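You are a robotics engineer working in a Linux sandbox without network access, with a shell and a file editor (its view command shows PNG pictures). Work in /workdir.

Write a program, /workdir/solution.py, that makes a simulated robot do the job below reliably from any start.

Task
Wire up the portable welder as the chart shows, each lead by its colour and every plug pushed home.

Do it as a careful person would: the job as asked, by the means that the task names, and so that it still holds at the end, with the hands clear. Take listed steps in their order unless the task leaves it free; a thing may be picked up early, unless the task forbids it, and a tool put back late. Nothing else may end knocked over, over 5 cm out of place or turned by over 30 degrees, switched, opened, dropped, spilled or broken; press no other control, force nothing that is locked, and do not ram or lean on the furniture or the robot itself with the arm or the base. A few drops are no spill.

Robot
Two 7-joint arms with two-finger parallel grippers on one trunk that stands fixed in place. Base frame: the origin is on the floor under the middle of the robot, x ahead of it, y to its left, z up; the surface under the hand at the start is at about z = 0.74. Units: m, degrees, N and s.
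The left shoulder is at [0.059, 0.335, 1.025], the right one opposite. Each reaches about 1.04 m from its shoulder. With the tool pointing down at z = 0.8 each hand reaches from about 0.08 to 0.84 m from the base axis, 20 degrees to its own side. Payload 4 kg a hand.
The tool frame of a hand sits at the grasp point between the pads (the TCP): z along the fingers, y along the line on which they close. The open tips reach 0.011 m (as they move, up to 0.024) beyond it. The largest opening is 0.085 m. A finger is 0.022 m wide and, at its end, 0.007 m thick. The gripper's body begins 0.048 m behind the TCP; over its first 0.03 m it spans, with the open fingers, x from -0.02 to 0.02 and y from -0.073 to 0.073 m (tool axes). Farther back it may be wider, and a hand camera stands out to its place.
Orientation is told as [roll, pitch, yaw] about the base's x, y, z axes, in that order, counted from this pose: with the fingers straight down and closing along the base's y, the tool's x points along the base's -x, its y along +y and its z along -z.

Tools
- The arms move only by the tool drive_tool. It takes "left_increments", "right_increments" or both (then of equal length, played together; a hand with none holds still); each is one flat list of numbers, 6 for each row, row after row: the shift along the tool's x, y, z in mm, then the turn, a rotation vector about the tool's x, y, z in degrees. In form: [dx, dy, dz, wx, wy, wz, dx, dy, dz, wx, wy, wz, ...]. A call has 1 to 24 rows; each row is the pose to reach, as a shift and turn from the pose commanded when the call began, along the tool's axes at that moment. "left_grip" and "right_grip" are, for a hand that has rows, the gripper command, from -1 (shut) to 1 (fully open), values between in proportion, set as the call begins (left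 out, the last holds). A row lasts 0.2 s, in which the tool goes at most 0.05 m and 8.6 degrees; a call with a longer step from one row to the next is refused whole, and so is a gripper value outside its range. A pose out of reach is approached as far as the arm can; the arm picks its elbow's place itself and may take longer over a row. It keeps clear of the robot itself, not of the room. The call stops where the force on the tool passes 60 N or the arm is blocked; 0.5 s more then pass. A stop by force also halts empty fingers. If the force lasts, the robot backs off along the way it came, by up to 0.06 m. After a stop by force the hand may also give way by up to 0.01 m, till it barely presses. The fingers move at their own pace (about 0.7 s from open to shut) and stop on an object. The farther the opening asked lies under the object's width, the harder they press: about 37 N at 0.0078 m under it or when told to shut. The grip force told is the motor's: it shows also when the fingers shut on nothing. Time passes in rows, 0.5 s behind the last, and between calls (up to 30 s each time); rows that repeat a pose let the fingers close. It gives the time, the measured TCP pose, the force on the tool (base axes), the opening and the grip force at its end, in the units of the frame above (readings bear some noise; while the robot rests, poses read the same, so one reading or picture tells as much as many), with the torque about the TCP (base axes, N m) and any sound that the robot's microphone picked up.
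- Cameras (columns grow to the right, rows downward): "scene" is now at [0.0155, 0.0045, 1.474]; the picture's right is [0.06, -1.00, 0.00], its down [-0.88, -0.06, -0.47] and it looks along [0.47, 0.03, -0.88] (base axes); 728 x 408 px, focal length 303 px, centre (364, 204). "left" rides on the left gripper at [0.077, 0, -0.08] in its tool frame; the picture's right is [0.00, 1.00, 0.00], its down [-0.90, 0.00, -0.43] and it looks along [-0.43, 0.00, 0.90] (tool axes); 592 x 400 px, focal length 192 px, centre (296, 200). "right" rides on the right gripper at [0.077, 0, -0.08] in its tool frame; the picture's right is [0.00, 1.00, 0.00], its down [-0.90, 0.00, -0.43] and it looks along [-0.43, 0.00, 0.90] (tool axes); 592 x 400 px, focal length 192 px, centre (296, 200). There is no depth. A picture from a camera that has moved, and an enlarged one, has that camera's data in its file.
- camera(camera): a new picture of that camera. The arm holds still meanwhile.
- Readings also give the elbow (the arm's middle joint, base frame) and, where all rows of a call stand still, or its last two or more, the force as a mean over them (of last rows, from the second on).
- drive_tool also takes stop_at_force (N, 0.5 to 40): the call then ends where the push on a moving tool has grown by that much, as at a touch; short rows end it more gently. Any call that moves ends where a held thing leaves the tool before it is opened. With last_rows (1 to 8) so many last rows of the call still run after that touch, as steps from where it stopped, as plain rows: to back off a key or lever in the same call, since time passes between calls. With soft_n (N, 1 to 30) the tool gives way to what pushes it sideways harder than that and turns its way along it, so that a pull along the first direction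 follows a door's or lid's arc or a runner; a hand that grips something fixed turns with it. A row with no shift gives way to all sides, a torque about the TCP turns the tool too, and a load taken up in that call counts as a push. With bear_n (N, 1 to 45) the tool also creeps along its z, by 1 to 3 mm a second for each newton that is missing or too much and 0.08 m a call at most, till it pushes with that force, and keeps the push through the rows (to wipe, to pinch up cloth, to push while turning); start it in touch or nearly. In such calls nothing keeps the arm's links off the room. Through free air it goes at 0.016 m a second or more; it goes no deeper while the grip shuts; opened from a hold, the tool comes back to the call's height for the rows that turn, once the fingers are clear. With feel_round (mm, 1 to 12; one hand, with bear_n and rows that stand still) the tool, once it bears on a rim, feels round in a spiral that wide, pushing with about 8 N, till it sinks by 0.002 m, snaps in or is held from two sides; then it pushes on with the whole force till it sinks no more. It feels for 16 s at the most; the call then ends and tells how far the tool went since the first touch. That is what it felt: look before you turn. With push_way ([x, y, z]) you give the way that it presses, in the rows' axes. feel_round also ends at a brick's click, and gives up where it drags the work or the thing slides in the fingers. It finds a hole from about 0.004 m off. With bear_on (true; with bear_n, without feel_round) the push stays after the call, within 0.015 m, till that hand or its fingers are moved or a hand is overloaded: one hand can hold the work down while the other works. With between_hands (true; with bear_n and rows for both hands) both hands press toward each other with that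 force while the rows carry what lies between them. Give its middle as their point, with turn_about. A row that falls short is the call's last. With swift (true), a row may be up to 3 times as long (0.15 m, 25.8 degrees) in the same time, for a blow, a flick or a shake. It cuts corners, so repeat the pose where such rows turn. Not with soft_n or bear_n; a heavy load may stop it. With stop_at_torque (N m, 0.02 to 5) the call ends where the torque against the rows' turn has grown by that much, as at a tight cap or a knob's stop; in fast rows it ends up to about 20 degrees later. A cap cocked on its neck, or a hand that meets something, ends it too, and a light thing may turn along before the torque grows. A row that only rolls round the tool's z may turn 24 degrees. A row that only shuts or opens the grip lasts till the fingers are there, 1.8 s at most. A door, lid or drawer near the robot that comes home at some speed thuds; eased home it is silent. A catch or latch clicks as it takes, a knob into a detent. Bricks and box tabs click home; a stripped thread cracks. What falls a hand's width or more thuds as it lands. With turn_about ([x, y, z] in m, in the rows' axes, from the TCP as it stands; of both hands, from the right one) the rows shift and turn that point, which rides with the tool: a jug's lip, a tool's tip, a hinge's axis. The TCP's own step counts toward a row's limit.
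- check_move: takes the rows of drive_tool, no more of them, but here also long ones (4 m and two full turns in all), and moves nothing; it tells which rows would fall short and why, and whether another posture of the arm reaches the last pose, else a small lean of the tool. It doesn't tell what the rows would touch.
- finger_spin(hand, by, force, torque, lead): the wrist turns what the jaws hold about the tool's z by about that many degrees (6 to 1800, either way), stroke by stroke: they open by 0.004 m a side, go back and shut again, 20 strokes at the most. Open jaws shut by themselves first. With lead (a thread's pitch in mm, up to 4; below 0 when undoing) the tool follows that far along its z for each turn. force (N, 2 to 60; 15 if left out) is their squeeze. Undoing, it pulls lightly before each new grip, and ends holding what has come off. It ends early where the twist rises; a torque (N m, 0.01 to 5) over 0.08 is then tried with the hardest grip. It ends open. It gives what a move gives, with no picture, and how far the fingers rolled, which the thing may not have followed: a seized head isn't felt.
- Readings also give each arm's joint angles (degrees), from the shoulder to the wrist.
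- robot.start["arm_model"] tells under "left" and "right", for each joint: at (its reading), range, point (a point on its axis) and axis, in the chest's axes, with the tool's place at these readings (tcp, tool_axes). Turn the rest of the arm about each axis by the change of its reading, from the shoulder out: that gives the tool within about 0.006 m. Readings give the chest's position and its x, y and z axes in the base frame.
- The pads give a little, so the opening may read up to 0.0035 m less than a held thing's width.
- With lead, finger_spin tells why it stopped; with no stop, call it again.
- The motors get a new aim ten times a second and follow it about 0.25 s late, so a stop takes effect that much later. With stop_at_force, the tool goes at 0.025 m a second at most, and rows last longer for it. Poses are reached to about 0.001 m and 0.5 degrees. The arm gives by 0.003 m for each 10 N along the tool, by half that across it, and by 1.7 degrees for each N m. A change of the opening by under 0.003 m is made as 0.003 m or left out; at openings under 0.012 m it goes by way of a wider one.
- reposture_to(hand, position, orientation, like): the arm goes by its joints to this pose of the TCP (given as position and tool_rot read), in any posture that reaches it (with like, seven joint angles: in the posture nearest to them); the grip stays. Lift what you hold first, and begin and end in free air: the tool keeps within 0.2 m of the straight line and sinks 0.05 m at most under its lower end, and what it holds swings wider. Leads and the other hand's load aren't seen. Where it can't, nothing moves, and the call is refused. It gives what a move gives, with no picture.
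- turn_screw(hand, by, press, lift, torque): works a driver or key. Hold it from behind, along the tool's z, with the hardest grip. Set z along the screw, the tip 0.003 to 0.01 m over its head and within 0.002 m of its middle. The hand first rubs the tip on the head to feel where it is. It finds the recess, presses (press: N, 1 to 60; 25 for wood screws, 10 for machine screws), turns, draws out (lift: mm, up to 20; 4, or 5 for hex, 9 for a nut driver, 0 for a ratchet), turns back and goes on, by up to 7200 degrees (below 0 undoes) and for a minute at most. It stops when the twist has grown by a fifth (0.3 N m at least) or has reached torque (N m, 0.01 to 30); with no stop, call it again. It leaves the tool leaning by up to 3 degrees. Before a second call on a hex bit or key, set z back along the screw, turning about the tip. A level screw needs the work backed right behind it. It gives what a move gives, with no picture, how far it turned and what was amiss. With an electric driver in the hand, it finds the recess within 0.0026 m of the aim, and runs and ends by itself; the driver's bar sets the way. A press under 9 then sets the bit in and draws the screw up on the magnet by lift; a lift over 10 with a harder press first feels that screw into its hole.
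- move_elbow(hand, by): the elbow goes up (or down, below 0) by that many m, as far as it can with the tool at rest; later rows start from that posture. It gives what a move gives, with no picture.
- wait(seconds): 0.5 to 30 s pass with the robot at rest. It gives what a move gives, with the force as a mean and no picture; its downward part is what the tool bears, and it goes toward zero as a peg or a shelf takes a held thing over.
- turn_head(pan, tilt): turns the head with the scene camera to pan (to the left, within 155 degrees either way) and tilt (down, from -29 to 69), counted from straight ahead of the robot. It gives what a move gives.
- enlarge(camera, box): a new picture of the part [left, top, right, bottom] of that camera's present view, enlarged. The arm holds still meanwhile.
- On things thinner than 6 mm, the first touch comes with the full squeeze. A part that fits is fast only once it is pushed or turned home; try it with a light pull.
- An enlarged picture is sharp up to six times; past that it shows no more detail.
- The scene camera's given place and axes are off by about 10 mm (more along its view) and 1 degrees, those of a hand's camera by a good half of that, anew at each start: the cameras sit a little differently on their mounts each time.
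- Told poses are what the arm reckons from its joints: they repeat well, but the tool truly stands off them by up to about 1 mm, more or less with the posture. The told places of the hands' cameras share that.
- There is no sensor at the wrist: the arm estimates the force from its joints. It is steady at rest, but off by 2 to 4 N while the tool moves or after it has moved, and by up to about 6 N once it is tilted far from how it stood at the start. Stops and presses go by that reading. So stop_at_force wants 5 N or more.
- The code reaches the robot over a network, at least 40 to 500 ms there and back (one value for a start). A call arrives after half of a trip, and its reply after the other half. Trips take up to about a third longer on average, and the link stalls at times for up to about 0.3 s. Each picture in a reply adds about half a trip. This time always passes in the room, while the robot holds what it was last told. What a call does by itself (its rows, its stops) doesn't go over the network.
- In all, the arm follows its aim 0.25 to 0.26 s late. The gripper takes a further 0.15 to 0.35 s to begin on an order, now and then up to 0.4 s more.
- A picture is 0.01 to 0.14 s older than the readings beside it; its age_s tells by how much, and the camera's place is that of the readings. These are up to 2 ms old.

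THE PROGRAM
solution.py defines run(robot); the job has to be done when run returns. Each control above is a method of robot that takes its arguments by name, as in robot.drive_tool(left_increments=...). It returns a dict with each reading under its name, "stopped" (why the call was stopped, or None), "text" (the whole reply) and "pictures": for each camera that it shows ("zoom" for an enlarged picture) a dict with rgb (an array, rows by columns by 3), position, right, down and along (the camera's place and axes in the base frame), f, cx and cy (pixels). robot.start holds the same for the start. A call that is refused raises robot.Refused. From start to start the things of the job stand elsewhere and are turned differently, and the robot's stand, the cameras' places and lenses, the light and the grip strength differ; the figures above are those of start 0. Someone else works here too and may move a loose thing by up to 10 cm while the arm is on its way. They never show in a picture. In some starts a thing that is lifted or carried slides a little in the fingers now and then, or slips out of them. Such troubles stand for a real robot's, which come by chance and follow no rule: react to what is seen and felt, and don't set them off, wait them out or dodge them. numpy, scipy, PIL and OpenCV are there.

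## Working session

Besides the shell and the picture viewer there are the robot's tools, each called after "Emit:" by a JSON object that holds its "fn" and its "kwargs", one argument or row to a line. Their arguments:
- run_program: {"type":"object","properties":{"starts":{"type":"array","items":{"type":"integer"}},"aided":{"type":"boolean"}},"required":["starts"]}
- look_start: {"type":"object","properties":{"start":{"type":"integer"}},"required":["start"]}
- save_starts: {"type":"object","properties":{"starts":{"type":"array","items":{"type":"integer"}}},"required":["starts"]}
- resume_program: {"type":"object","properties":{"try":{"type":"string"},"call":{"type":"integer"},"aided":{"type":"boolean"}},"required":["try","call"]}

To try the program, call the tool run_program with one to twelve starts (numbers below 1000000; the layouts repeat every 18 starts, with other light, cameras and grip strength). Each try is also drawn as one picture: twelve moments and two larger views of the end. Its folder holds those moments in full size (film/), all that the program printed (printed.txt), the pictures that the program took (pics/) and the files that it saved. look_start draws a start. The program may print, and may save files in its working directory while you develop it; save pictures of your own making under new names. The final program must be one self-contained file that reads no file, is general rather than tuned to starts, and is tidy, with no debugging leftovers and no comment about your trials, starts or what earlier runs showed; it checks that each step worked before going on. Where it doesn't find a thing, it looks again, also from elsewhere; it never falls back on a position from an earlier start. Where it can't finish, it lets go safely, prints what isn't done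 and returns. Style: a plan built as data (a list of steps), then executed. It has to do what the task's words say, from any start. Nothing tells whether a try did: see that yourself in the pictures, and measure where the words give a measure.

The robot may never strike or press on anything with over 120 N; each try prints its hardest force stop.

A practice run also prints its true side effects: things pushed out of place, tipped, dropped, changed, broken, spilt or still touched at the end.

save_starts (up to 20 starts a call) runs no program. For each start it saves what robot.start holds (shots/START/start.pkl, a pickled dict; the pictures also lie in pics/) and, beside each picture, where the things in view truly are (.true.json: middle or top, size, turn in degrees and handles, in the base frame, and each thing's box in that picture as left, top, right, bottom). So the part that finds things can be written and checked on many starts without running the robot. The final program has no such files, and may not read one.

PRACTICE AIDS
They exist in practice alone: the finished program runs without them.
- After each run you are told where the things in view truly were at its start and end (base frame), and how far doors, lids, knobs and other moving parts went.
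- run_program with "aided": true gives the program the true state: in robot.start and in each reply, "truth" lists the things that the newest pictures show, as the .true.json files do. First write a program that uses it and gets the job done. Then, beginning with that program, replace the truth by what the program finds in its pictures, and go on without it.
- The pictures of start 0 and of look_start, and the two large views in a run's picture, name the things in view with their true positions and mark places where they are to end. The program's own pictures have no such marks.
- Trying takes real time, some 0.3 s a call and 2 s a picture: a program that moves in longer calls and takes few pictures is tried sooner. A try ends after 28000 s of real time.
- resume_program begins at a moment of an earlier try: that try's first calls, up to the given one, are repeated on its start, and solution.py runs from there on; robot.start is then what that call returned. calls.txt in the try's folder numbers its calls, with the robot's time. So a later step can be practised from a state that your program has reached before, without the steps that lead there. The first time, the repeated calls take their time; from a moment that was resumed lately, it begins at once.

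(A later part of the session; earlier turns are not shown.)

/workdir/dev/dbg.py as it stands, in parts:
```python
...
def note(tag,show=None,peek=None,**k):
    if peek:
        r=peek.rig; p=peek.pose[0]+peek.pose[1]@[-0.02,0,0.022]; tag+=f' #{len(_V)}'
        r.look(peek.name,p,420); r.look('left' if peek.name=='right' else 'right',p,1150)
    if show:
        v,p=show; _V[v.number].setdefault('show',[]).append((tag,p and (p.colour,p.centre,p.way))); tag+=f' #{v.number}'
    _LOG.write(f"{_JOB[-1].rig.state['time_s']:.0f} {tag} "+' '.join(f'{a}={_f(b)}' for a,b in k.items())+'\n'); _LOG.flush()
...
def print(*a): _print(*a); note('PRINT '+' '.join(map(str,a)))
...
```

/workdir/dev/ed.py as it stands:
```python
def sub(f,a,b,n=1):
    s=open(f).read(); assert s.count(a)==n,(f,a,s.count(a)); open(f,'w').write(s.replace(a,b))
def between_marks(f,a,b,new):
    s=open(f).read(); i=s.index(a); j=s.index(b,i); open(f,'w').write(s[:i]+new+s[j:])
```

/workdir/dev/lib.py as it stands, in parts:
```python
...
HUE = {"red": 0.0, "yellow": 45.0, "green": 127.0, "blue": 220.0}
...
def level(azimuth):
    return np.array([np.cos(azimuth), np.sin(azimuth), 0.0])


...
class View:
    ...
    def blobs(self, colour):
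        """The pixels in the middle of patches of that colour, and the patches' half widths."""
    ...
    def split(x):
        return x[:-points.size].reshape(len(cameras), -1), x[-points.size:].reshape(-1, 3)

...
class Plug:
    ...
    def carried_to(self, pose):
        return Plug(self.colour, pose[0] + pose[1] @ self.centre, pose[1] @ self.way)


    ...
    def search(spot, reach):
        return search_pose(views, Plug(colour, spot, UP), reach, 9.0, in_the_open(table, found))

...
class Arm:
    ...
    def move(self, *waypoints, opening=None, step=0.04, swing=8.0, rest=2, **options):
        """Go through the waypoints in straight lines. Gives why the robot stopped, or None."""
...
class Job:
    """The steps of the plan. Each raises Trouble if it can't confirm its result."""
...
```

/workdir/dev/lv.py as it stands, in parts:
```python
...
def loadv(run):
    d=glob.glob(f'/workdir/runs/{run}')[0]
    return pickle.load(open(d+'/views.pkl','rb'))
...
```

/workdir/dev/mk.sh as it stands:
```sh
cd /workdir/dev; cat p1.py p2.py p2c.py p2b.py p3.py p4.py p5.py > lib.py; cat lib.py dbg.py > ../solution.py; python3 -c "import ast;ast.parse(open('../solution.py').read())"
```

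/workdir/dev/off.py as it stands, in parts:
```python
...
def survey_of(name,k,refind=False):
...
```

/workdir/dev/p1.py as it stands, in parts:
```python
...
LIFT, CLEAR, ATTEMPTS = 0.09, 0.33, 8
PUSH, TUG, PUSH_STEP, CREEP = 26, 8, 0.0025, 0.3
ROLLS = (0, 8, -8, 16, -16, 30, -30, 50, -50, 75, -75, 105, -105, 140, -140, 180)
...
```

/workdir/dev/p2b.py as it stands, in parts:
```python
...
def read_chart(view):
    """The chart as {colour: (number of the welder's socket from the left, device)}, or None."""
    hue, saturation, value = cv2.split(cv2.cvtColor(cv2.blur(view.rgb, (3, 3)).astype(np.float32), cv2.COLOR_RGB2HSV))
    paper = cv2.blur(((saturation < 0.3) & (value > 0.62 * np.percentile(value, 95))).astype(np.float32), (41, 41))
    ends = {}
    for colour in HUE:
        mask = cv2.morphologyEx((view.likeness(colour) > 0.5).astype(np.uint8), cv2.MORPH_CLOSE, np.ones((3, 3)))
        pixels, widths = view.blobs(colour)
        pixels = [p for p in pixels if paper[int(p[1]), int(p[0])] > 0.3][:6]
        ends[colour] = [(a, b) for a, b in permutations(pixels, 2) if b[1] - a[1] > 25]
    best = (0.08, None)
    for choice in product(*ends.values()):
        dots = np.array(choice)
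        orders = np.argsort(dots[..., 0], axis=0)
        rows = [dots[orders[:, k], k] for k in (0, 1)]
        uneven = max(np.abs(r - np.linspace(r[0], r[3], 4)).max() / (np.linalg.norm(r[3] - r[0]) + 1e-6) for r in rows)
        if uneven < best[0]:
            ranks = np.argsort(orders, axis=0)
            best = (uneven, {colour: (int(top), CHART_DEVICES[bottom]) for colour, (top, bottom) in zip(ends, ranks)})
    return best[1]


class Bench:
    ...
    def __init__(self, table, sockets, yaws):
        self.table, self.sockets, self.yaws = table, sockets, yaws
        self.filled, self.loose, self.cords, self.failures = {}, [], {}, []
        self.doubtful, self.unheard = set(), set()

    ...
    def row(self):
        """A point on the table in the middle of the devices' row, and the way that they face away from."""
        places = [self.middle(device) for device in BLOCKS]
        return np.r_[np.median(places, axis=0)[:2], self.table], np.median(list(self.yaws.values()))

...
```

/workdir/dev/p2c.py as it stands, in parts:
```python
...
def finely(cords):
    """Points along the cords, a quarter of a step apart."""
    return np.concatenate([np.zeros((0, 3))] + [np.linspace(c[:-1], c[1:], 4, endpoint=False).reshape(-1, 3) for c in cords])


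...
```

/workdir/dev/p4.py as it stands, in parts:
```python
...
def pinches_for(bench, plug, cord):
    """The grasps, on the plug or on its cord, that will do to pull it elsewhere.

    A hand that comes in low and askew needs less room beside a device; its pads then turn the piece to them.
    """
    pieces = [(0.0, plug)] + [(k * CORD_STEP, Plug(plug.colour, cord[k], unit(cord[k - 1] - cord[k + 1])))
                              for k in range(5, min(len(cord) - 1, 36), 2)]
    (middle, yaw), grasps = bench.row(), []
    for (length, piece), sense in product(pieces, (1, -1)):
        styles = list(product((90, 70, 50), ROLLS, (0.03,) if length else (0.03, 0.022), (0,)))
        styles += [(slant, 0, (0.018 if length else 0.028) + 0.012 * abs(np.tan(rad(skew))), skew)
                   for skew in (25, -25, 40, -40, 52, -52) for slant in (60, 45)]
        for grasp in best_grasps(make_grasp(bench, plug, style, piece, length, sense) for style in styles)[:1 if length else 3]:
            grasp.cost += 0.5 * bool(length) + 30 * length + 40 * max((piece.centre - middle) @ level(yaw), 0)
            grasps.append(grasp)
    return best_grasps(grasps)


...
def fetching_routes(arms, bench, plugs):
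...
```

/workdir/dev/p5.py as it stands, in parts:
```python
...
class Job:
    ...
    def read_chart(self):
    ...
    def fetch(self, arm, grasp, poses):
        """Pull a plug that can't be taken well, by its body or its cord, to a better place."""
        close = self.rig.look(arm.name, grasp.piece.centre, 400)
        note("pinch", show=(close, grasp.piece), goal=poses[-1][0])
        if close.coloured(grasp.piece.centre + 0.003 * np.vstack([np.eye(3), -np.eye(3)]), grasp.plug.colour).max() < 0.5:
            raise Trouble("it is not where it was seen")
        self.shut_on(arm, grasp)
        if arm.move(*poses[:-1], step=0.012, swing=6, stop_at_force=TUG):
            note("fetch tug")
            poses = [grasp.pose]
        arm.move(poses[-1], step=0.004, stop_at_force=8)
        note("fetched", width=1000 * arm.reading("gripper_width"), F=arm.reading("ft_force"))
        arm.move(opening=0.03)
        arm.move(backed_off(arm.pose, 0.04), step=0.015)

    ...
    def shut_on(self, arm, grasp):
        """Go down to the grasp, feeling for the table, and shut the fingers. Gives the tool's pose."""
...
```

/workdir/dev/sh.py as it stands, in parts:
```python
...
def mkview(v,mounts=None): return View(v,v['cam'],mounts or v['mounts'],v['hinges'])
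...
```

View /workdir/v/a.png

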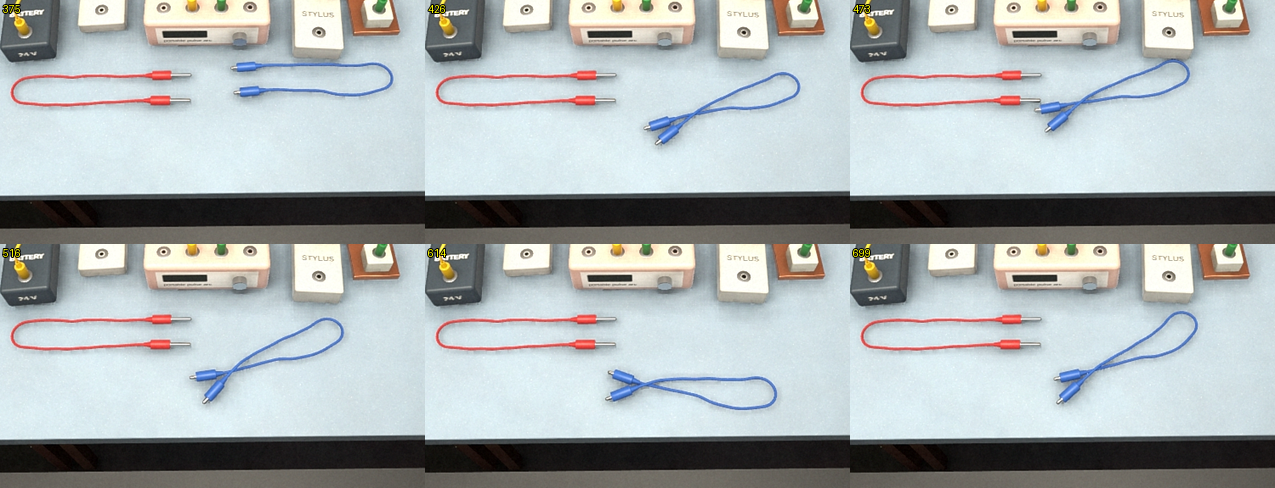

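```bash
cd /workdir/dev; cat p2c.py; python3 - <<'E'
from ed import *
sub('p4.py','''    (middle, yaw), grasps = bench.row(), []
    for (length, piece), sense''','''    other_end = finely(points[:25] for points in bench.cords[plug.colour] if points is not cord)
    (middle, yaw), grasps = bench.row(), []
    for (length, piece), sense''')
sub('p4.py','''            grasp.cost += 0.5 * bool(length) + 30 * length + 40 * max((piece.centre - middle) @ level(yaw), 0)
''','''            crossed = length > 0 and np.linalg.norm(other_end - piece.centre, axis=1).min(initial=1) < 0.018
            grasp.cost += (0.5 * bool(length) + 30 * length + 40 * max((piece.centre - middle) @ level(yaw), 0)
                           + 2.5 * crossed + bench.pinches.count((plug.colour, length > 0)))
''')
sub('p2b.py','self.filled, self.loose, self.cords, self.failures = {}, [], {}, []','self.filled, self.loose, self.cords = {}, [], {}\n        self.failures, self.pinches = [], []')
sub('p5.py','''        self.shut_on(arm, grasp)
        if arm.move(*poses[:-1]''','''        self.shut_on(arm, grasp)
        self.bench.pinches.append((grasp.plug.colour, grasp.length > 0))
        if arm.move(*poses[:-1]''')
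between_marks('p2b.py','    hue, saturation, value = cv2.split(cv2.cvtColor(cv2.blur(view.rgb, (3, 3))','    best = (0.08, None)','''    _, saturation, value = cv2.split(cv2.cvtColor(cv2.blur(view.rgb, (3, 3)).astype(np.float32), cv2.COLOR_RGB2HSV))
    paper = cv2.blur(((saturation < 0.45) & (value > 0.62 * np.percentile(value, 95))).astype(np.float32), (41, 41))
    ends = {}
    for colour in HUE:
        pixels = [p for p in view.blobs(colour)[0] if paper[int(p[1]), int(p[0])] > 0.3][:6]
        ends[colour] = [(a, b) for a, b in permutations(pixels, 2) if b[1] - a[1] > 25]
''')
E
sh mk.sh; cat > t55.py <<'E'
from sh import *
import glob,time,collections
C=collections.Counter(); worst=0
for d in sorted(glob.glob('../runs/0[345]*_start*')):
    try: V=loadv(d.split('/')[-1])
    except Exception: continue
    for v in [v for v in V if v['by']=='read_chart'][:4]:
        t=time.time(); r=read_chart(mkview(v)); worst=max(worst,time.time()-t); C[str(r)]+=1
        if not r: print(d)
print(C,worst)
E
python3 t55.py
cat > t56.py <<'E'
from off import *
for k in (5,6,7,9):
    views,b,arms,n=survey_of('058_start38',k)
    plugs=[p for p in b.loose if p.colour=='blue']
    R=sorted(fetching_routes(arms,b,plugs),key=lambda r:r.cost)
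    print(k,[(r.grasp.style,round(r.grasp.length,3),round(r.cost,1)) for r in R[:200:50]])
E
python3 t56.py; grep -h "straight" ../runs/058_*/log.txt | awk '{print $3,$4,$5,$6,$7,$8}' | sed 's/00 / /g;s/00]/]/' | tr '\n' ';' | cut -c1-2600
```

```text
# ---------------------------------------------------------------- cords

def trace_cord(views, plug, table):
    """Points CORD_STEP apart, from the plug's middle along its cord for as far as the pictures show that."""
    maps = [cv2.GaussianBlur(view.strands(plug.colour), (0, 0), 1.0) for view in views]
    random, count = np.random.default_rng(0), 900
    paths, scores = plug.at(-np.arange(0, BODY_L / 2 + BOOT_L + 0.001, CORD_STEP))[None], np.zeros(1)
    best = (0.0, paths[0])
    for _ in range(round(CORD_L / CORD_STEP) - 1):
        parents = np.arange(count) % len(paths)
        last, way = paths[parents, -1], unit(paths[parents, -1] - paths[parents, -2])
        points = last + CORD_STEP * unit(way + random.normal(0, 0.22, (count, 3)))
        points[:, 2] = np.maximum(points[:, 2], table + CORD_R)
        pixels = [view.project(points) for view in views]
        seen = np.sort([view.read(at, image) * view.inside(at) for view, at, image in zip(views, pixels, maps)], axis=0)
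        bend, aloft = np.linalg.norm(unit(points - last) - way, axis=1), np.minimum((points[:, 2] - table) / 0.012, 1)
        scores = scores[parents] + np.sqrt(seen[-1] * seen[-2]) + 0.3 * seen.sum(0) - 0.35 - 1.5 * bend ** 2 - 0.15 * aloft
        order = np.argsort(-scores)
        kept = order[np.sort(np.unique(np.rint(points[order] / 0.0012), axis=0, return_index=True)[1])[:80]]
        paths, scores = np.concatenate([paths[parents[kept]], points[kept, None]], 1), scores[kept]
        if scores[0] > best[0]:
            best = (scores[0], paths[0])
        elif scores[0] < best[0] - 4:
            break
    return best[1]


def finely(cords):
    """Points along the cords, a quarter of a step apart."""
    return np.concatenate([np.zeros((0, 3))] + [np.linspace(c[:-1], c[1:], 4, endpoint=False).reshape(-1, 3) for c in cords])


def lies_on(view, cords, upper, lower):
    """Whether the lead of the upper colour is the one that shows where the two cross."""
    points, others = finely(cords[upper]), finely(cords[lower])
    crossings = points[(cdist(view.project(points), view.project(others)) < 1.0).any(1)]
    return (view.sample(view.strands(upper), crossings) - view.sample(view.strands(lower), crossings)).sum() > 0.5
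Counter({"{'red': (3, 'stylus'), 'yellow': (1, 'battery'), 'green': (2, 'earth'), 'blue': (0, 'lens')}": 44}) 0.349592924118042
5 [((70, 0, 0.03, 0), 0.054, np.float64(5.5)), ((70, 0, 0.03, 0), 0.054, np.float64(5.8)), ((70, 0, 0.03, 0), 0.054, np.float64(5.9)), ((70, 0, 0.03, 0), 0.054, np.float64(6.0))]
6 [((70, 0, 0.03, 0), 0.042, np.float64(5.0)), ((70, 0, 0.03, 0), 0.042, np.float64(5.3)), ((70, 0, 0.03, 0), 0.042, np.float64(5.5)), ((70, 0, 0.03, 0), 0.042, np.float64(5.6))]
7 [((60, 0, np.float64(0.04335929958631694), -52), 0.0, np.float64(3.5)), ((60, 0, np.float64(0.04335929958631694), 52), 0.0, np.float64(3.8)), ((60, 0, np.float64(0.04335929958631694), 52), 0.0, np.float64(3.9)), ((60, 0, np.float64(0.04335929958631694), -52), 0.0, np.float64(4.0))]
9 [((60, 0, np.float64(0.04335929958631694), 52), 0.0, np.float64(3.8)), ((60, 0, np.float64(0.04335929958631694), 52), 0.0, np.float64(4.1)), ((60, 0, np.float64(0.03806919557412736), 40), 0.0, np.float64(4.2)), ((60, 0, np.float64(0.04335929958631694), 52), 0.0, np.float64(4.4))]
steps=8 given=6.3 F=[-0.1 -2.4 10.5] heard=['snap'];steps=9 given=10.3 F=[0.1 0.3 11.8] heard=['snap'];steps=9 given=6.4 F=[3.3 -1.4 11.7] heard=['snap'];steps=9 given=7.6 F=[-1.2 -2.0 11.9] heard=['snap'];steps=9 given=8.9 F=[2.4 1.4 11.2] heard=['snap'];steps=10 given=12.9 F=[0.5 3.9 14.2] heard=['snap'];steps=9 given=8.5 F=[3.2 2.2 14.1] heard=['snap'];steps=9 given=8.9 F=[0.9 2.7 12.8] heard=['snap'];steps=9 given=7.7 F=[5.3 0.9 14.3] heard=['snap'];steps=9 given=9.2 F=[3.7 -1.9 14.2] heard=['snap'];steps=8 given=6.2 F=[3.5 0.6 12.3] heard=['snap'];steps=9 given=10.1 F=[0.5 0.3 11.9] heard=['snap'];steps=9 given=11.1 F=[0.2 1.8 13.5] heard=['snap'];steps=9 given=7.0 F=[2.0 2.8 11.8] heard=['snap'];steps=9 given=7.1 F=[-0.2 -0.1 10.3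] heard=['snap'];steps=8 given=6.3 F=[1.0 1.9 8.7] heard=['snap'];steps=9 given=7.9 F=[2.0 0.9 13.0] heard=['snap'];steps=10 given=12.4 F=[3.6 0.8 12.9] heard=['snap'];steps=9 given=8.3 F=[1.3 -0.3 11.9] heard=['snap'];steps=9 given=9.9 F=[3.8 -0.4 12.4] heard=['snap'];steps=10 given=8.9 F=[4.6 0.7 14.4] heard=['snap'];steps=9 given=10.3 F=[-1.7 -0.3 11.5] heard=['snap'];steps=8 given=6.8 F=[1.8 -1.1 12.8] heard=['snap'];steps=8 given=7.2 F=[1.2 -0.8 12.3] heard=['snap'];steps=8 given=6.6 F=[5.6 0.5 9.9] heard=['snap'];steps=10 given=11.4 F=[1.2 -0.1 11.7] heard=['snap'];steps=9 given=8.1 F=[4.1 0.4 12.8] heard=['snap'];steps=9 given=7.9 F=[4.2 0.4 11.9] heard=['snap'];steps=8 given=6.3 F=[-2.5 0.4 11.0] heard=['snap'];steps=10 given=9.8 F=[0.0 -2.0 13.0] heard=['snap'];steps=9 given=6.8 F=[3.3 -2.3 12.3] heard=['snap'];steps=9 given=8.2 F=[0.2 -1.0 13.1] heard=['snap'];steps=7 given=4.2 F=[0.2 -1.2 10.1] heard=['snap'];steps=9 given=8.8 F=[3.0 0.5 9.9] heard=['snap'];steps=8 given=6.3 F=[2.6 -1.6 10.4] heard=['snap'];steps=10 given=9.1 F=[2.3 -2.7 12.3] heard=['snap'];
```

```bash
cd /workdir/dev; python3 - <<'E'
from ed import *
sub('p1.py','26, 8, 0.0025, 0.3','26, 8, 0.0025, 0.25')
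E
sh mk.sh; cat ../runs/0[345]*/log.txt | grep PRINT | cut -d' ' -f3- | sed 's/^[a-z]* lead: //; s/yellow\|blue\|red\|green/C/g; s/left\|right/H/' | cut -c1-100 | sort | uniq -c | sort -rn | head -20; ls -d ../runs/0[345]*/log.txt | wc -l; python3 - <<'E'
import glob,re,numpy as np
for f in sorted(glob.glob('/workdir/runs/0[45]*/log.txt')):
    for l in open(f):
        if ' held #' in l:
            by=np.array(re.search(r'by=\[(.*?)\]',l)[1].split(),float)
            if np.linalg.norm(by)>3.5: print(f.split('/')[3],l.split()[0],by,l.split('slant=')[1].strip()[:40])
E
```

```text
     34 Done: all plugs are home. 
      7 the H hand did not get where it was sent: it fell short 
      6 the plug is not where it was seen 
      6 read_chart: the chart can't be read 
      5 it is not where it was seen 
      5 connect: the C lead is not connected after 8 attempts 
      4 no way found to take a plug 
      4 [] 
      2 the fingers met something on their way down 
      2 the arm can't bring the plug to its socket 
      2 the C lead is not connected after 8 attempts 
      2 Not done: no lead is connected 
      1 the plug can't be made out in the fingers 
      1 set() 
      1 ["the C plug is not in the lens's socket"] 
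      1 Not done: the C plug is not in the welder's socket 
      1 Not done: the C plug is not in the earth's socket 
59
042_start26 932 [ 1.3 -1.2  6.3] 104 wy=0.070 support=0.564
042_start34 362 [-3.6   -0.571  2.6  ] 81 wy=-0.001 support=0.646
048_start31 358 [10.6   -0.254 -4.7  ] 89 wy=-0.007 support=0.670
048_start31 427 [ 9.6  -0.21 -2.8 ] 85 wy=-0.008 support=0.639
048_start31 496 [10.9   -0.183 -5.   ] 87 wy=-0.008 support=0.646
048_start31 548 [11.5    0.082 10.4  ] 68 wy=-0.227 support=0.221
048_start31 665 [ 8.7   -0.285 -1.9  ] 98 wy=-0.010 support=0.590
048_start31 736 [11.7   -0.247 -5.2  ] 87 wy=-0.008 support=0.655
048_start36 668 [ 6.8  -0.34 -2.1 ] 43 wy=-0.016 support=0.425
048_start36 682 [ 7.1    0.399 -9.8  ] 38 wy=-0.016 support=0.445
```

```bash
cd /workdir/dev; grep -h " moved [a-z]* by" ../runs/0[345]*/log.txt | python3 -c "
import sys,re,numpy as np
for l in sys.stdin:
    b=np.array(re.search(r'by=\[(.*?)\]',l)[1].split(),float)
    if np.linalg.norm(b)>15: print(l.strip())"
cat > x11.py <<'E'
# practice harness: lets the plug fall at chosen moments, to try the recovery
_cnt=dict(n=0); _lih=Job.look_in_hand; _take=Job.take
def _take2(self,arm,grasp):
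    _cnt['n']+=1; _cnt['k']=0; return _take(self,arm,grasp)
Job.take=_take2
def _lih2(self,arm,held,pin):
    _cnt['k']+=1; seed=int(abs(self.rig.robot.start['right_position'][0]*1e4))
    if _cnt['n'] in (2,4,7,9) and _cnt['k']==1+(seed+_cnt['n'])%3:
        note('DROP',k=_cnt['k'],colour=held.colour,at=held.carried_to(arm.pose).centre); arm.move(opening=0.03); arm.move(opening=0.0)
    return _lih(self,arm,held,pin)
Job.look_in_hand=_lih2
E
cat lib.py dbg.py x11.py > ../solution.py
```

```text
504 moved stylus by=[-12.7 -83 0.000] yaw=45
504 moved earth by=[14.6 -5.6 0.000] yaw=-5.0
846 moved welder by=[-49 29.1 0.000] yaw=-33
618 moved welder by=[-24.0 39 0.000] yaw=-25.6
924 moved lens by=[1.1 16.2 0.000] yaw=-11.0
717 moved welder by=[-75 -12.3 0.000] yaw=-26.4
755 moved welder by=[-98 -72 0.000] yaw=35
798 moved welder by=[2.3 -45 0.000] yaw=4.0
845 moved welder by=[12.3 -44 0.000] yaw=-2.5
```

Emit:
{"fn": "run_program", "kwargs": {
  "starts": [140,101,102,103,104]
}}

```text
start 140: the program ran to its end; ended at 1085 s after 538 calls; force stops 0; side effects: none; picture: runs/059_start140/film.png
truly, at the start (base frame, m): yellow lead middle [0.273, 0.173, 0.742]; yellow plug middle [0.298, 0.051, 0.747], turned 21.0 degrees; yellow plug middle [0.335, 0.065, 0.747], turned 21.0 degrees; blue lead middle [0.424, -0.267, 0.743]; blue plug middle [0.405, -0.146, 0.747], turned -174.0 degrees; blue plug middle [0.445, -0.143, 0.747], turned -166.0 degrees; red lead middle [0.356, 0.091, 0.743]; red plug middle [0.352, -0.041, 0.747], turned -141.0 degrees; red plug middle [0.385, -0.019, 0.747], turned 28.0 degrees; green lead middle [0.341, -0.266, 0.743]; green plug middle [0.293, -0.14, 0.747], turned -4.0 degrees; green plug middle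 [0.332, -0.131, 0.747], turned 2.0 degrees; stylus stand middle [0.539, -0.239, 0.797], turned -87.0 degrees; lens stand middle [0.535, 0.083, 0.795], turned -77.0 degrees; earth block middle [0.511, -0.341, 0.76], turned -90.0 degrees; battery pack middle [0.534, 0.199, 0.765], turned -82.0 degrees
truly, at the end (base frame, m): yellow lead middle [0.496, 0.093, 0.817]; yellow plug middle [0.505, 0.195, 0.804], turned 13.0 degrees; yellow plug middle [0.512, -0.054, 0.826], turned 174.0 degrees; blue lead middle [0.552, 0.056, 0.895]; blue plug middle [0.511, -0.012, 0.826], turned -21.0 degrees; blue plug middle [0.504, 0.076, 0.782], turned 50.0 degrees; red lead middle [0.581, -0.173, 0.844]; red plug middle [0.509, -0.24, 0.784], turned 22.0 degrees; red plug middle [0.513, -0.138, 0.816], turned -3.0 degrees; green lead middle [0.56, -0.139, 0.832]; green plug middle [0.513, -0.096, 0.816], turned -161.0 degrees; green plug middle [0.507, -0.07, 0.819], turned 108.0 degrees; purple cloth middle [0.459, 0.419, 0.753], its own corners [[0.333, 0.509, 0.746], [0.332, 0.323, 0.748], [0.603, 0.35, 0.746], [0.596, 0.506, 0.746]], 64% lying open; pink mailer left inner wall middle [0.41, -0.598, 0.741], turned to 0.0 degrees (shut 90.0, open 0.0); wooden tray middle [0.46, 0.415, 0.749], turned -90.0 degrees; pink mailer left wall top middle [0.41, -0.63, 0.741], turned to 0.0 degrees (shut 90.0, open 0.0)
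truly, parts that move: pink mailer left inner wall turns from 90 (shut) to 0 (open) degrees: 0 at the start, 0 to 0 on the way, 0 at the end; pink mailer left wall top turns from 90 (shut) to 0 (open) degrees: 0 at the start, 0 to 0 on the way, 0 at the end; pink mailer left outer wall turns from 90 (shut) to 0 (open) degrees: -0 at the start, -0 to -0 on the way, -0 at the end; pink mailer left front ear turns from 90 (shut) to 0 (open) degrees: -0 at the start, -0 to -0 on the way, -0 at the end
yellow lead: the plug has left the fingers
green lead: the plug has left the fingers
green lead: no loose plug is to be seen
green lead: it is not where it was seen
green lead: no loose plug is to be seen
green lead: no way found to take a plug
green lead: no way found to take a plug
green lead: no way found to take a plug
connect: the green lead is not connected after 8 attempts
red lead: the plug has left the fingers
blue lead: the plug has left the fingers
green lead: no loose plug is to be seen
green lead: no way found to take a plug
green lead: no loose plug is to be seen
green lead: no way found to take a plug
green lead: no loose plug is to be seen
green lead: no way found to take a plug
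green lead: it is not where it was seen
green lead: no loose plug is to be seen
connect: the green lead is not connected after 8 attempts
Not done: the green plug is not in the earth's socket

start 101: the program ran to its end; ended at 1340 s after 621 calls; force stops 0; side effects: none; picture: runs/059_start101/film.png
truly, at the start (base frame, m): yellow lead middle [0.249, 0.169, 0.743]; yellow plug middle [0.243, 0.045, 0.747], turned -164.0 degrees; yellow plug middle [0.281, 0.049, 0.747], turned -60.0 degrees; blue lead middle [0.407, -0.223, 0.743]; blue plug middle [0.344, -0.116, 0.747], turned -107.0 degrees; blue plug middle [0.381, -0.102, 0.747], turned -142.0 degrees; red lead middle [0.33, 0.225, 0.743]; red plug middle [0.341, 0.096, 0.747], turned -148.0 degrees; red plug middle [0.383, 0.096, 0.747], turned -41.0 degrees; green lead middle [0.309, -0.135, 0.743]; green plug middle [0.348, -0.022, 0.747], turned -13.0 degrees; green plug middle [0.388, -0.026, 0.747], turned -101.0 degrees; battery pack middle [0.468, 0.281, 0.765], turned -78.0 degrees; stylus stand middle [0.475, -0.144, 0.797], turned -88.0 degrees; lens stand middle [0.478, 0.173, 0.795], turned -93.0 degrees; portable welder middle [0.49, 0.017, 0.776], turned -86.0 degrees
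truly, at the end (base frame, m): yellow lead middle [0.534, 0.023, 0.869]; yellow plug middle [0.467, 0.037, 0.826], turned -40.0 degrees; yellow plug middle [0.569, 0.012, 0.751], turned 4.0 degrees; blue lead middle [0.397, 0.094, 0.867]; blue plug middle [0.465, 0.079, 0.826], turned 140.0 degrees; blue plug middle [0.447, 0.174, 0.782], turned -81.0 degrees; red lead middle [0.406, -0.086, 0.824]; red plug middle [0.445, -0.145, 0.784], turned 118.0 degrees; red plug middle [0.472, -0.047, 0.816], turned 22.0 degrees; green lead middle [0.481, -0.151, 0.819]; green plug middle [0.505, -0.244, 0.784], turned -154.0 degrees; green plug middle [0.47, -0.005, 0.816], turned -152.0 degrees; purple cloth middle [0.409, 0.519, 0.753], its own corners [[0.283, 0.609, 0.746], [0.282, 0.423, 0.748], [0.553, 0.45, 0.746], [0.546, 0.606, 0.746]], 64% lying open; pink mailer left inner wall middle [0.36, -0.498, 0.741], turned to 0.0 degrees (shut 90.0, open 0.0); wooden tray middle [0.41, 0.515, 0.749], turned -90.0 degrees; pink mailer left wall top middle [0.36, -0.53, 0.741], turned to 0.0 degrees (shut 90.0, open 0.0)
truly, parts that move: pink mailer left inner wall turns from 90 (shut) to 0 (open) degrees: 0 at the start, 0 to 0 on the way, 0 at the end; pink mailer left wall top turns from 90 (shut) to 0 (open) degrees: 0 at the start, 0 to 0 on the way, 0 at the end; pink mailer left outer wall turns from 90 (shut) to 0 (open) degrees: -0 at the start, -0 to -0 on the way, -0 at the end; pink mailer left back ear turns from 90 (shut) to 0 (open) degrees: 0 at the start, 0 to 0 on the way, 0 at the end
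green lead: the plug has left the fingers
yellow lead: the plug has left the fingers
yellow lead: no way found to take a plug
yellow lead: it is not where it was seen
yellow lead: no way found to take a plug
yellow lead: it is not where it was seen
yellow lead: no way found to take a plug
connect: the yellow lead is not connected after 8 attempts
red lead: the plug has left the fingers
red lead: no way found to take a plug
blue lead: the plug has left the fingers
yellow lead: no loose plug is to be seen
yellow lead: no way found to take a plug
yellow lead: it is not where it was seen
yellow lead: no loose plug is to be seen
yellow lead: it is not where it was seen
yellow lead: the plug is not where it was seen
yellow lead: no way found to take a plug
yellow lead: no way found to take a plug
connect: the yellow lead is not connected after 8 attempts
Not done: the yellow plug is not in the battery's socket

start 102: the program ran to its end; ended at 1246 s after 630 calls; force stops 0; side effects: none; picture: runs/059_start102/film.png
truly, at the start (base frame, m): yellow lead middle [0.41, 0.306, 0.743]; yellow plug middle [0.334, 0.201, 0.747], turned 163.0 degrees; yellow plug middle [0.366, 0.2, 0.747], turned 146.0 degrees; blue lead middle [0.371, -0.21, 0.743]; blue plug middle [0.394, -0.088, 0.747], turned 166.0 degrees; blue plug middle [0.432, -0.102, 0.747], turned -156.0 degrees; red lead middle [0.435, 0.195, 0.743]; red plug middle [0.383, 0.071, 0.747], turned 162.0 degrees; red plug middle [0.422, 0.062, 0.747], turned -149.0 degrees; green lead middle [0.324, -0.088, 0.743]; green plug middle [0.292, 0.043, 0.747], turned -9.0 degrees; green plug middle [0.332, 0.047, 0.747], turned -4.0 degrees; lens stand middle [0.536, 0.185, 0.795],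 turned -88.0 degrees; portable welder middle [0.524, 0.02, 0.776], turned -90.0 degrees; battery pack middle [0.534, 0.288, 0.765], turned -84.0 degrees; stylus stand middle [0.545, -0.138, 0.797], turned -98.0 degrees
truly, at the end (base frame, m): yellow lead middle [0.547, 0.163, 0.838]; yellow plug middle [0.504, 0.285, 0.804], turned -28.0 degrees; yellow plug middle [0.502, 0.041, 0.826], turned 38.0 degrees; blue lead middle [0.478, 0.075, 0.831]; blue plug middle [0.505, 0.184, 0.782], turned -111.0 degrees; blue plug middle [0.502, 0.083, 0.826], turned 162.0 degrees; red lead middle [0.581, -0.064, 0.872]; red plug middle [0.502, -0.043, 0.816], turned 23.0 degrees; red plug middle [0.522, -0.134, 0.784], turned -44.0 degrees; green lead middle [0.491, -0.1, 0.824]; green plug middle [0.49, -0.241, 0.784], turned -112.0 degrees; green plug middle [0.502, -0.001, 0.816], turned 50.0 degrees; pink mailer left inner wall middle [0.41, -0.498, 0.741], turned to 0.0 degrees (shut 90.0, open 0.0); purple cloth middle [0.459, 0.519, 0.753], its own corners [[0.333, 0.609, 0.746], [0.332, 0.423, 0.748], [0.603, 0.45, 0.746], [0.596, 0.606, 0.746]], 64% lying open; pink mailer left wall top middle [0.41, -0.53, 0.741], turned to 0.0 degrees (shut 90.0, open 0.0); pink mailer left front ear middle [0.329, -0.571, 0.741], turned to -0.0 degrees (shut 90.0, open 0.0)
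truly, parts that move: pink mailer left inner wall turns from 90 (shut) to 0 (open) degrees: 0 at the start, 0 to 0 on the way, 0 at the end; pink mailer left wall top turns from 90 (shut) to 0 (open) degrees: 0 at the start, 0 to 0 on the way, 0 at the end; pink mailer left front ear turns from 90 (shut) to 0 (open) degrees: -0 at the start, -0 to -0 on the way, -0 at the end; pink mailer left outer wall turns from 90 (shut) to 0 (open) degrees: -0 at the start, -0 to -0 on the way, -0 at the end
yellow lead: the plug has left the fingers
green lead: the plug has left the fingers
green lead: the plug has left the fingers
blue lead: the plug has left the fingers
red lead: the fingers have no room round the plug
Done: all plugs are home.

start 103: the program ran to its end; ended at 950 s after 450 calls; force stops 0; side effects: none; picture: runs/059_start103/film.png
truly, at the start (base frame, m): yellow lead middle [0.271, 0.183, 0.742]; yellow plug middle [0.293, 0.061, 0.747], turned 19.0 degrees; yellow plug middle [0.331, 0.075, 0.747], turned 19.0 degrees; blue lead middle [0.396, -0.241, 0.743]; blue plug middle [0.414, -0.118, 0.747], turned 169.0 degrees; blue plug middle [0.452, -0.131, 0.747], turned -154.0 degrees; red lead middle [0.424, 0.194, 0.743]; red plug middle [0.386, 0.07, 0.747], turned 165.0 degrees; red plug middle [0.424, 0.057, 0.747], turned -23.0 degrees; green lead middle [0.279, -0.152, 0.742]; green plug middle [0.314, -0.022, 0.747], turned 157.0 degrees; green plug middle [0.351, -0.038, 0.747], turned 157.0 degrees; stylus stand middle [0.541, -0.141, 0.797], turned -96.0 degrees; earth block middle [0.516, -0.244, 0.76], turned -83.0 degrees; portable welder middle [0.532, 0.019, 0.776], turned -96.0 degrees; wiring chart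 middle [0.779, -0.041, 0.873], turned -80.0 degrees
truly, at the end (base frame, m): yellow lead middle [0.543, 0.165, 0.833]; yellow plug middle [0.477, 0.29, 0.804], turned -26.0 degrees; yellow plug middle [0.512, 0.042, 0.826], turned -30.0 degrees; blue lead middle [0.504, 0.061, 0.852]; blue plug middle [0.521, 0.17, 0.782], turned -140.0 degrees; blue plug middle [0.516, 0.084, 0.826], turned 150.0 degrees; red lead middle [0.472, -0.047, 0.83]; red plug middle [0.511, -0.138, 0.784], turned 100.0 degrees; red plug middle [0.504, -0.041, 0.816], turned 30.0 degrees; green lead middle [0.55, -0.127, 0.851]; green plug middle [0.487, -0.248, 0.784], turned -118.0 degrees; green plug middle [0.508, 0.0, 0.816], turned 160.0 degrees; pink mailer left inner wall middle [0.41, -0.498, 0.741], turned to 0.0 degrees (shut 90.0, open 0.0); purple cloth middle [0.459, 0.519, 0.753], its own corners [[0.333, 0.609, 0.746], [0.332, 0.423, 0.748], [0.603, 0.45, 0.746], [0.596, 0.606, 0.746]], 64% lying open; pink mailer left wall top middle [0.41, -0.53, 0.741], turned to 0.0 degrees (shut 90.0, open 0.0); pink mailer left front ear middle [0.329, -0.571, 0.741], turned to -0.0 degrees (shut 90.0, open 0.0)
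truly, parts that move: pink mailer left inner wall turns from 90 (shut) to 0 (open) degrees: 0 at the start, 0 to 0 on the way, 0 at the end; pink mailer left wall top turns from 90 (shut) to 0 (open) degrees: 0 at the start, 0 to 0 on the way, 0 at the end; pink mailer left front ear turns from 90 (shut) to 0 (open) degrees: -0 at the start, -0 to -0 on the way, -0 at the end; pink mailer left outer wall turns from 90 (shut) to 0 (open) degrees: -0 at the start, -0 to -0 on the way, -0 at the end
green lead: the plug has left the fingers
yellow lead: the plug has left the fingers
red lead: the plug has left the fingers
red lead: the plug has left the fingers
Done: all plugs are home.

start 104: the program ran to its end; ended at 1099 s after 572 calls; force stops 0; side effects: none; picture: runs/059_start104/film.png
truly, at the start (base frame, m): yellow lead middle [0.273, 0.173, 0.742]; yellow plug middle [0.298, 0.051, 0.747], turned 21.0 degrees; yellow plug middle [0.335, 0.065, 0.747], turned 21.0 degrees; blue lead middle [0.424, -0.267, 0.743]; blue plug middle [0.405, -0.146, 0.747], turned -174.0 degrees; blue plug middle [0.445, -0.143, 0.747], turned -166.0 degrees; red lead middle [0.356, 0.091, 0.743]; red plug middle [0.352, -0.041, 0.747], turned -141.0 degrees; red plug middle [0.385, -0.019, 0.747], turned 28.0 degrees; green lead middle [0.341, -0.266, 0.743]; green plug middle [0.293, -0.14, 0.747], turned -4.0 degrees; green plug middle [0.332, -0.131, 0.747], turned 2.0 degrees; stylus stand middle [0.539, -0.239, 0.797], turned -87.0 degrees; earth block middle [0.511, -0.341, 0.76], turned -90.0 degrees; portable welder middle [0.534, -0.075, 0.776], turned -89.0 degrees; wiring chart middle [0.745, -0.207, 0.873], turned -84.0 degrees
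truly, at the end (base frame, m): yellow lead middle [0.5, 0.098, 0.818]; yellow plug middle [0.505, 0.194, 0.804], turned 14.0 degrees; yellow plug middle [0.512, -0.053, 0.827], turned 135.0 degrees; blue lead middle [0.582, 0.018, 0.838]; blue plug middle [0.511, -0.013, 0.826], turned -155.0 degrees; blue plug middle [0.504, 0.076, 0.782], turned -180.0 degrees; red lead middle [0.492, -0.155, 0.814]; red plug middle [0.513, -0.139, 0.816], turned -30.0 degrees; red plug middle [0.509, -0.24, 0.784], turned -10.0 degrees; green lead middle [0.532, -0.232, 0.836]; green plug middle [0.513, -0.097, 0.816], turned -161.0 degrees; green plug middle [0.48, -0.341, 0.784], turned 107.0 degrees; purple cloth middle [0.459, 0.419, 0.753], its own corners [[0.333, 0.509, 0.746], [0.332, 0.323, 0.748], [0.603, 0.35, 0.746], [0.596, 0.506, 0.746]], 64% lying open; pink mailer left inner wall middle [0.41, -0.598, 0.741], turned to 0.0 degrees (shut 90.0, open 0.0); wooden tray middle [0.46, 0.415, 0.749], turned -90.0 degrees; pink mailer left wall top middle [0.41, -0.63, 0.741], turned to 0.0 degrees (shut 90.0, open 0.0)
truly, parts that move: pink mailer left inner wall turns from 90 (shut) to 0 (open) degrees: 0 at the start, 0 to 0 on the way, 0 at the end; pink mailer left wall top turns from 90 (shut) to 0 (open) degrees: 0 at the start, 0 to 0 on the way, 0 at the end; pink mailer left outer wall turns from 90 (shut) to 0 (open) degrees: -0 at the start, -0 to -0 on the way, -0 at the end
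yellow lead: the plug has left the fingers
green lead: the plug has left the fingers
red lead: it is not where it was seen
red lead: the plug has left the fingers
Done: all plugs are home.
```

```bash
cd /workdir/dev; sh mk.sh; python3 fin.py; cp final.py ../solution.py; wc -l final.py p*.py; cat fin.py; ls /workdir | head -50
```

```text
1831 lines; over 120: 48 over 130: 11 over 140: 1
  1830 final.py
   341 p1.py
   235 p2.py
   222 p2b.py
    39 p2c.py
   136 p3.py
   336 p4.py
   555 p5.py
  3694 total
# final build: lib.py without the development lines
import re,ast
src=open('/workdir/dev/lib.py').read().split('\n')
out=[l for l in src if not re.match(r'\s*note\(',l) and not l.endswith('#dev')]
s='\n'.join(out); ast.parse(s); assert 'note(' not in s
open('/workdir/dev/final.py','w').write(s)
print(len(out),'lines; over 120:',sum(len(l)>120 for l in out),'over 130:',sum(len(l)>130 for l in out),'over 140:',sum(len(l)>140 for l in out))
dev
pics
runs
shots
solution.py
start0
v
```

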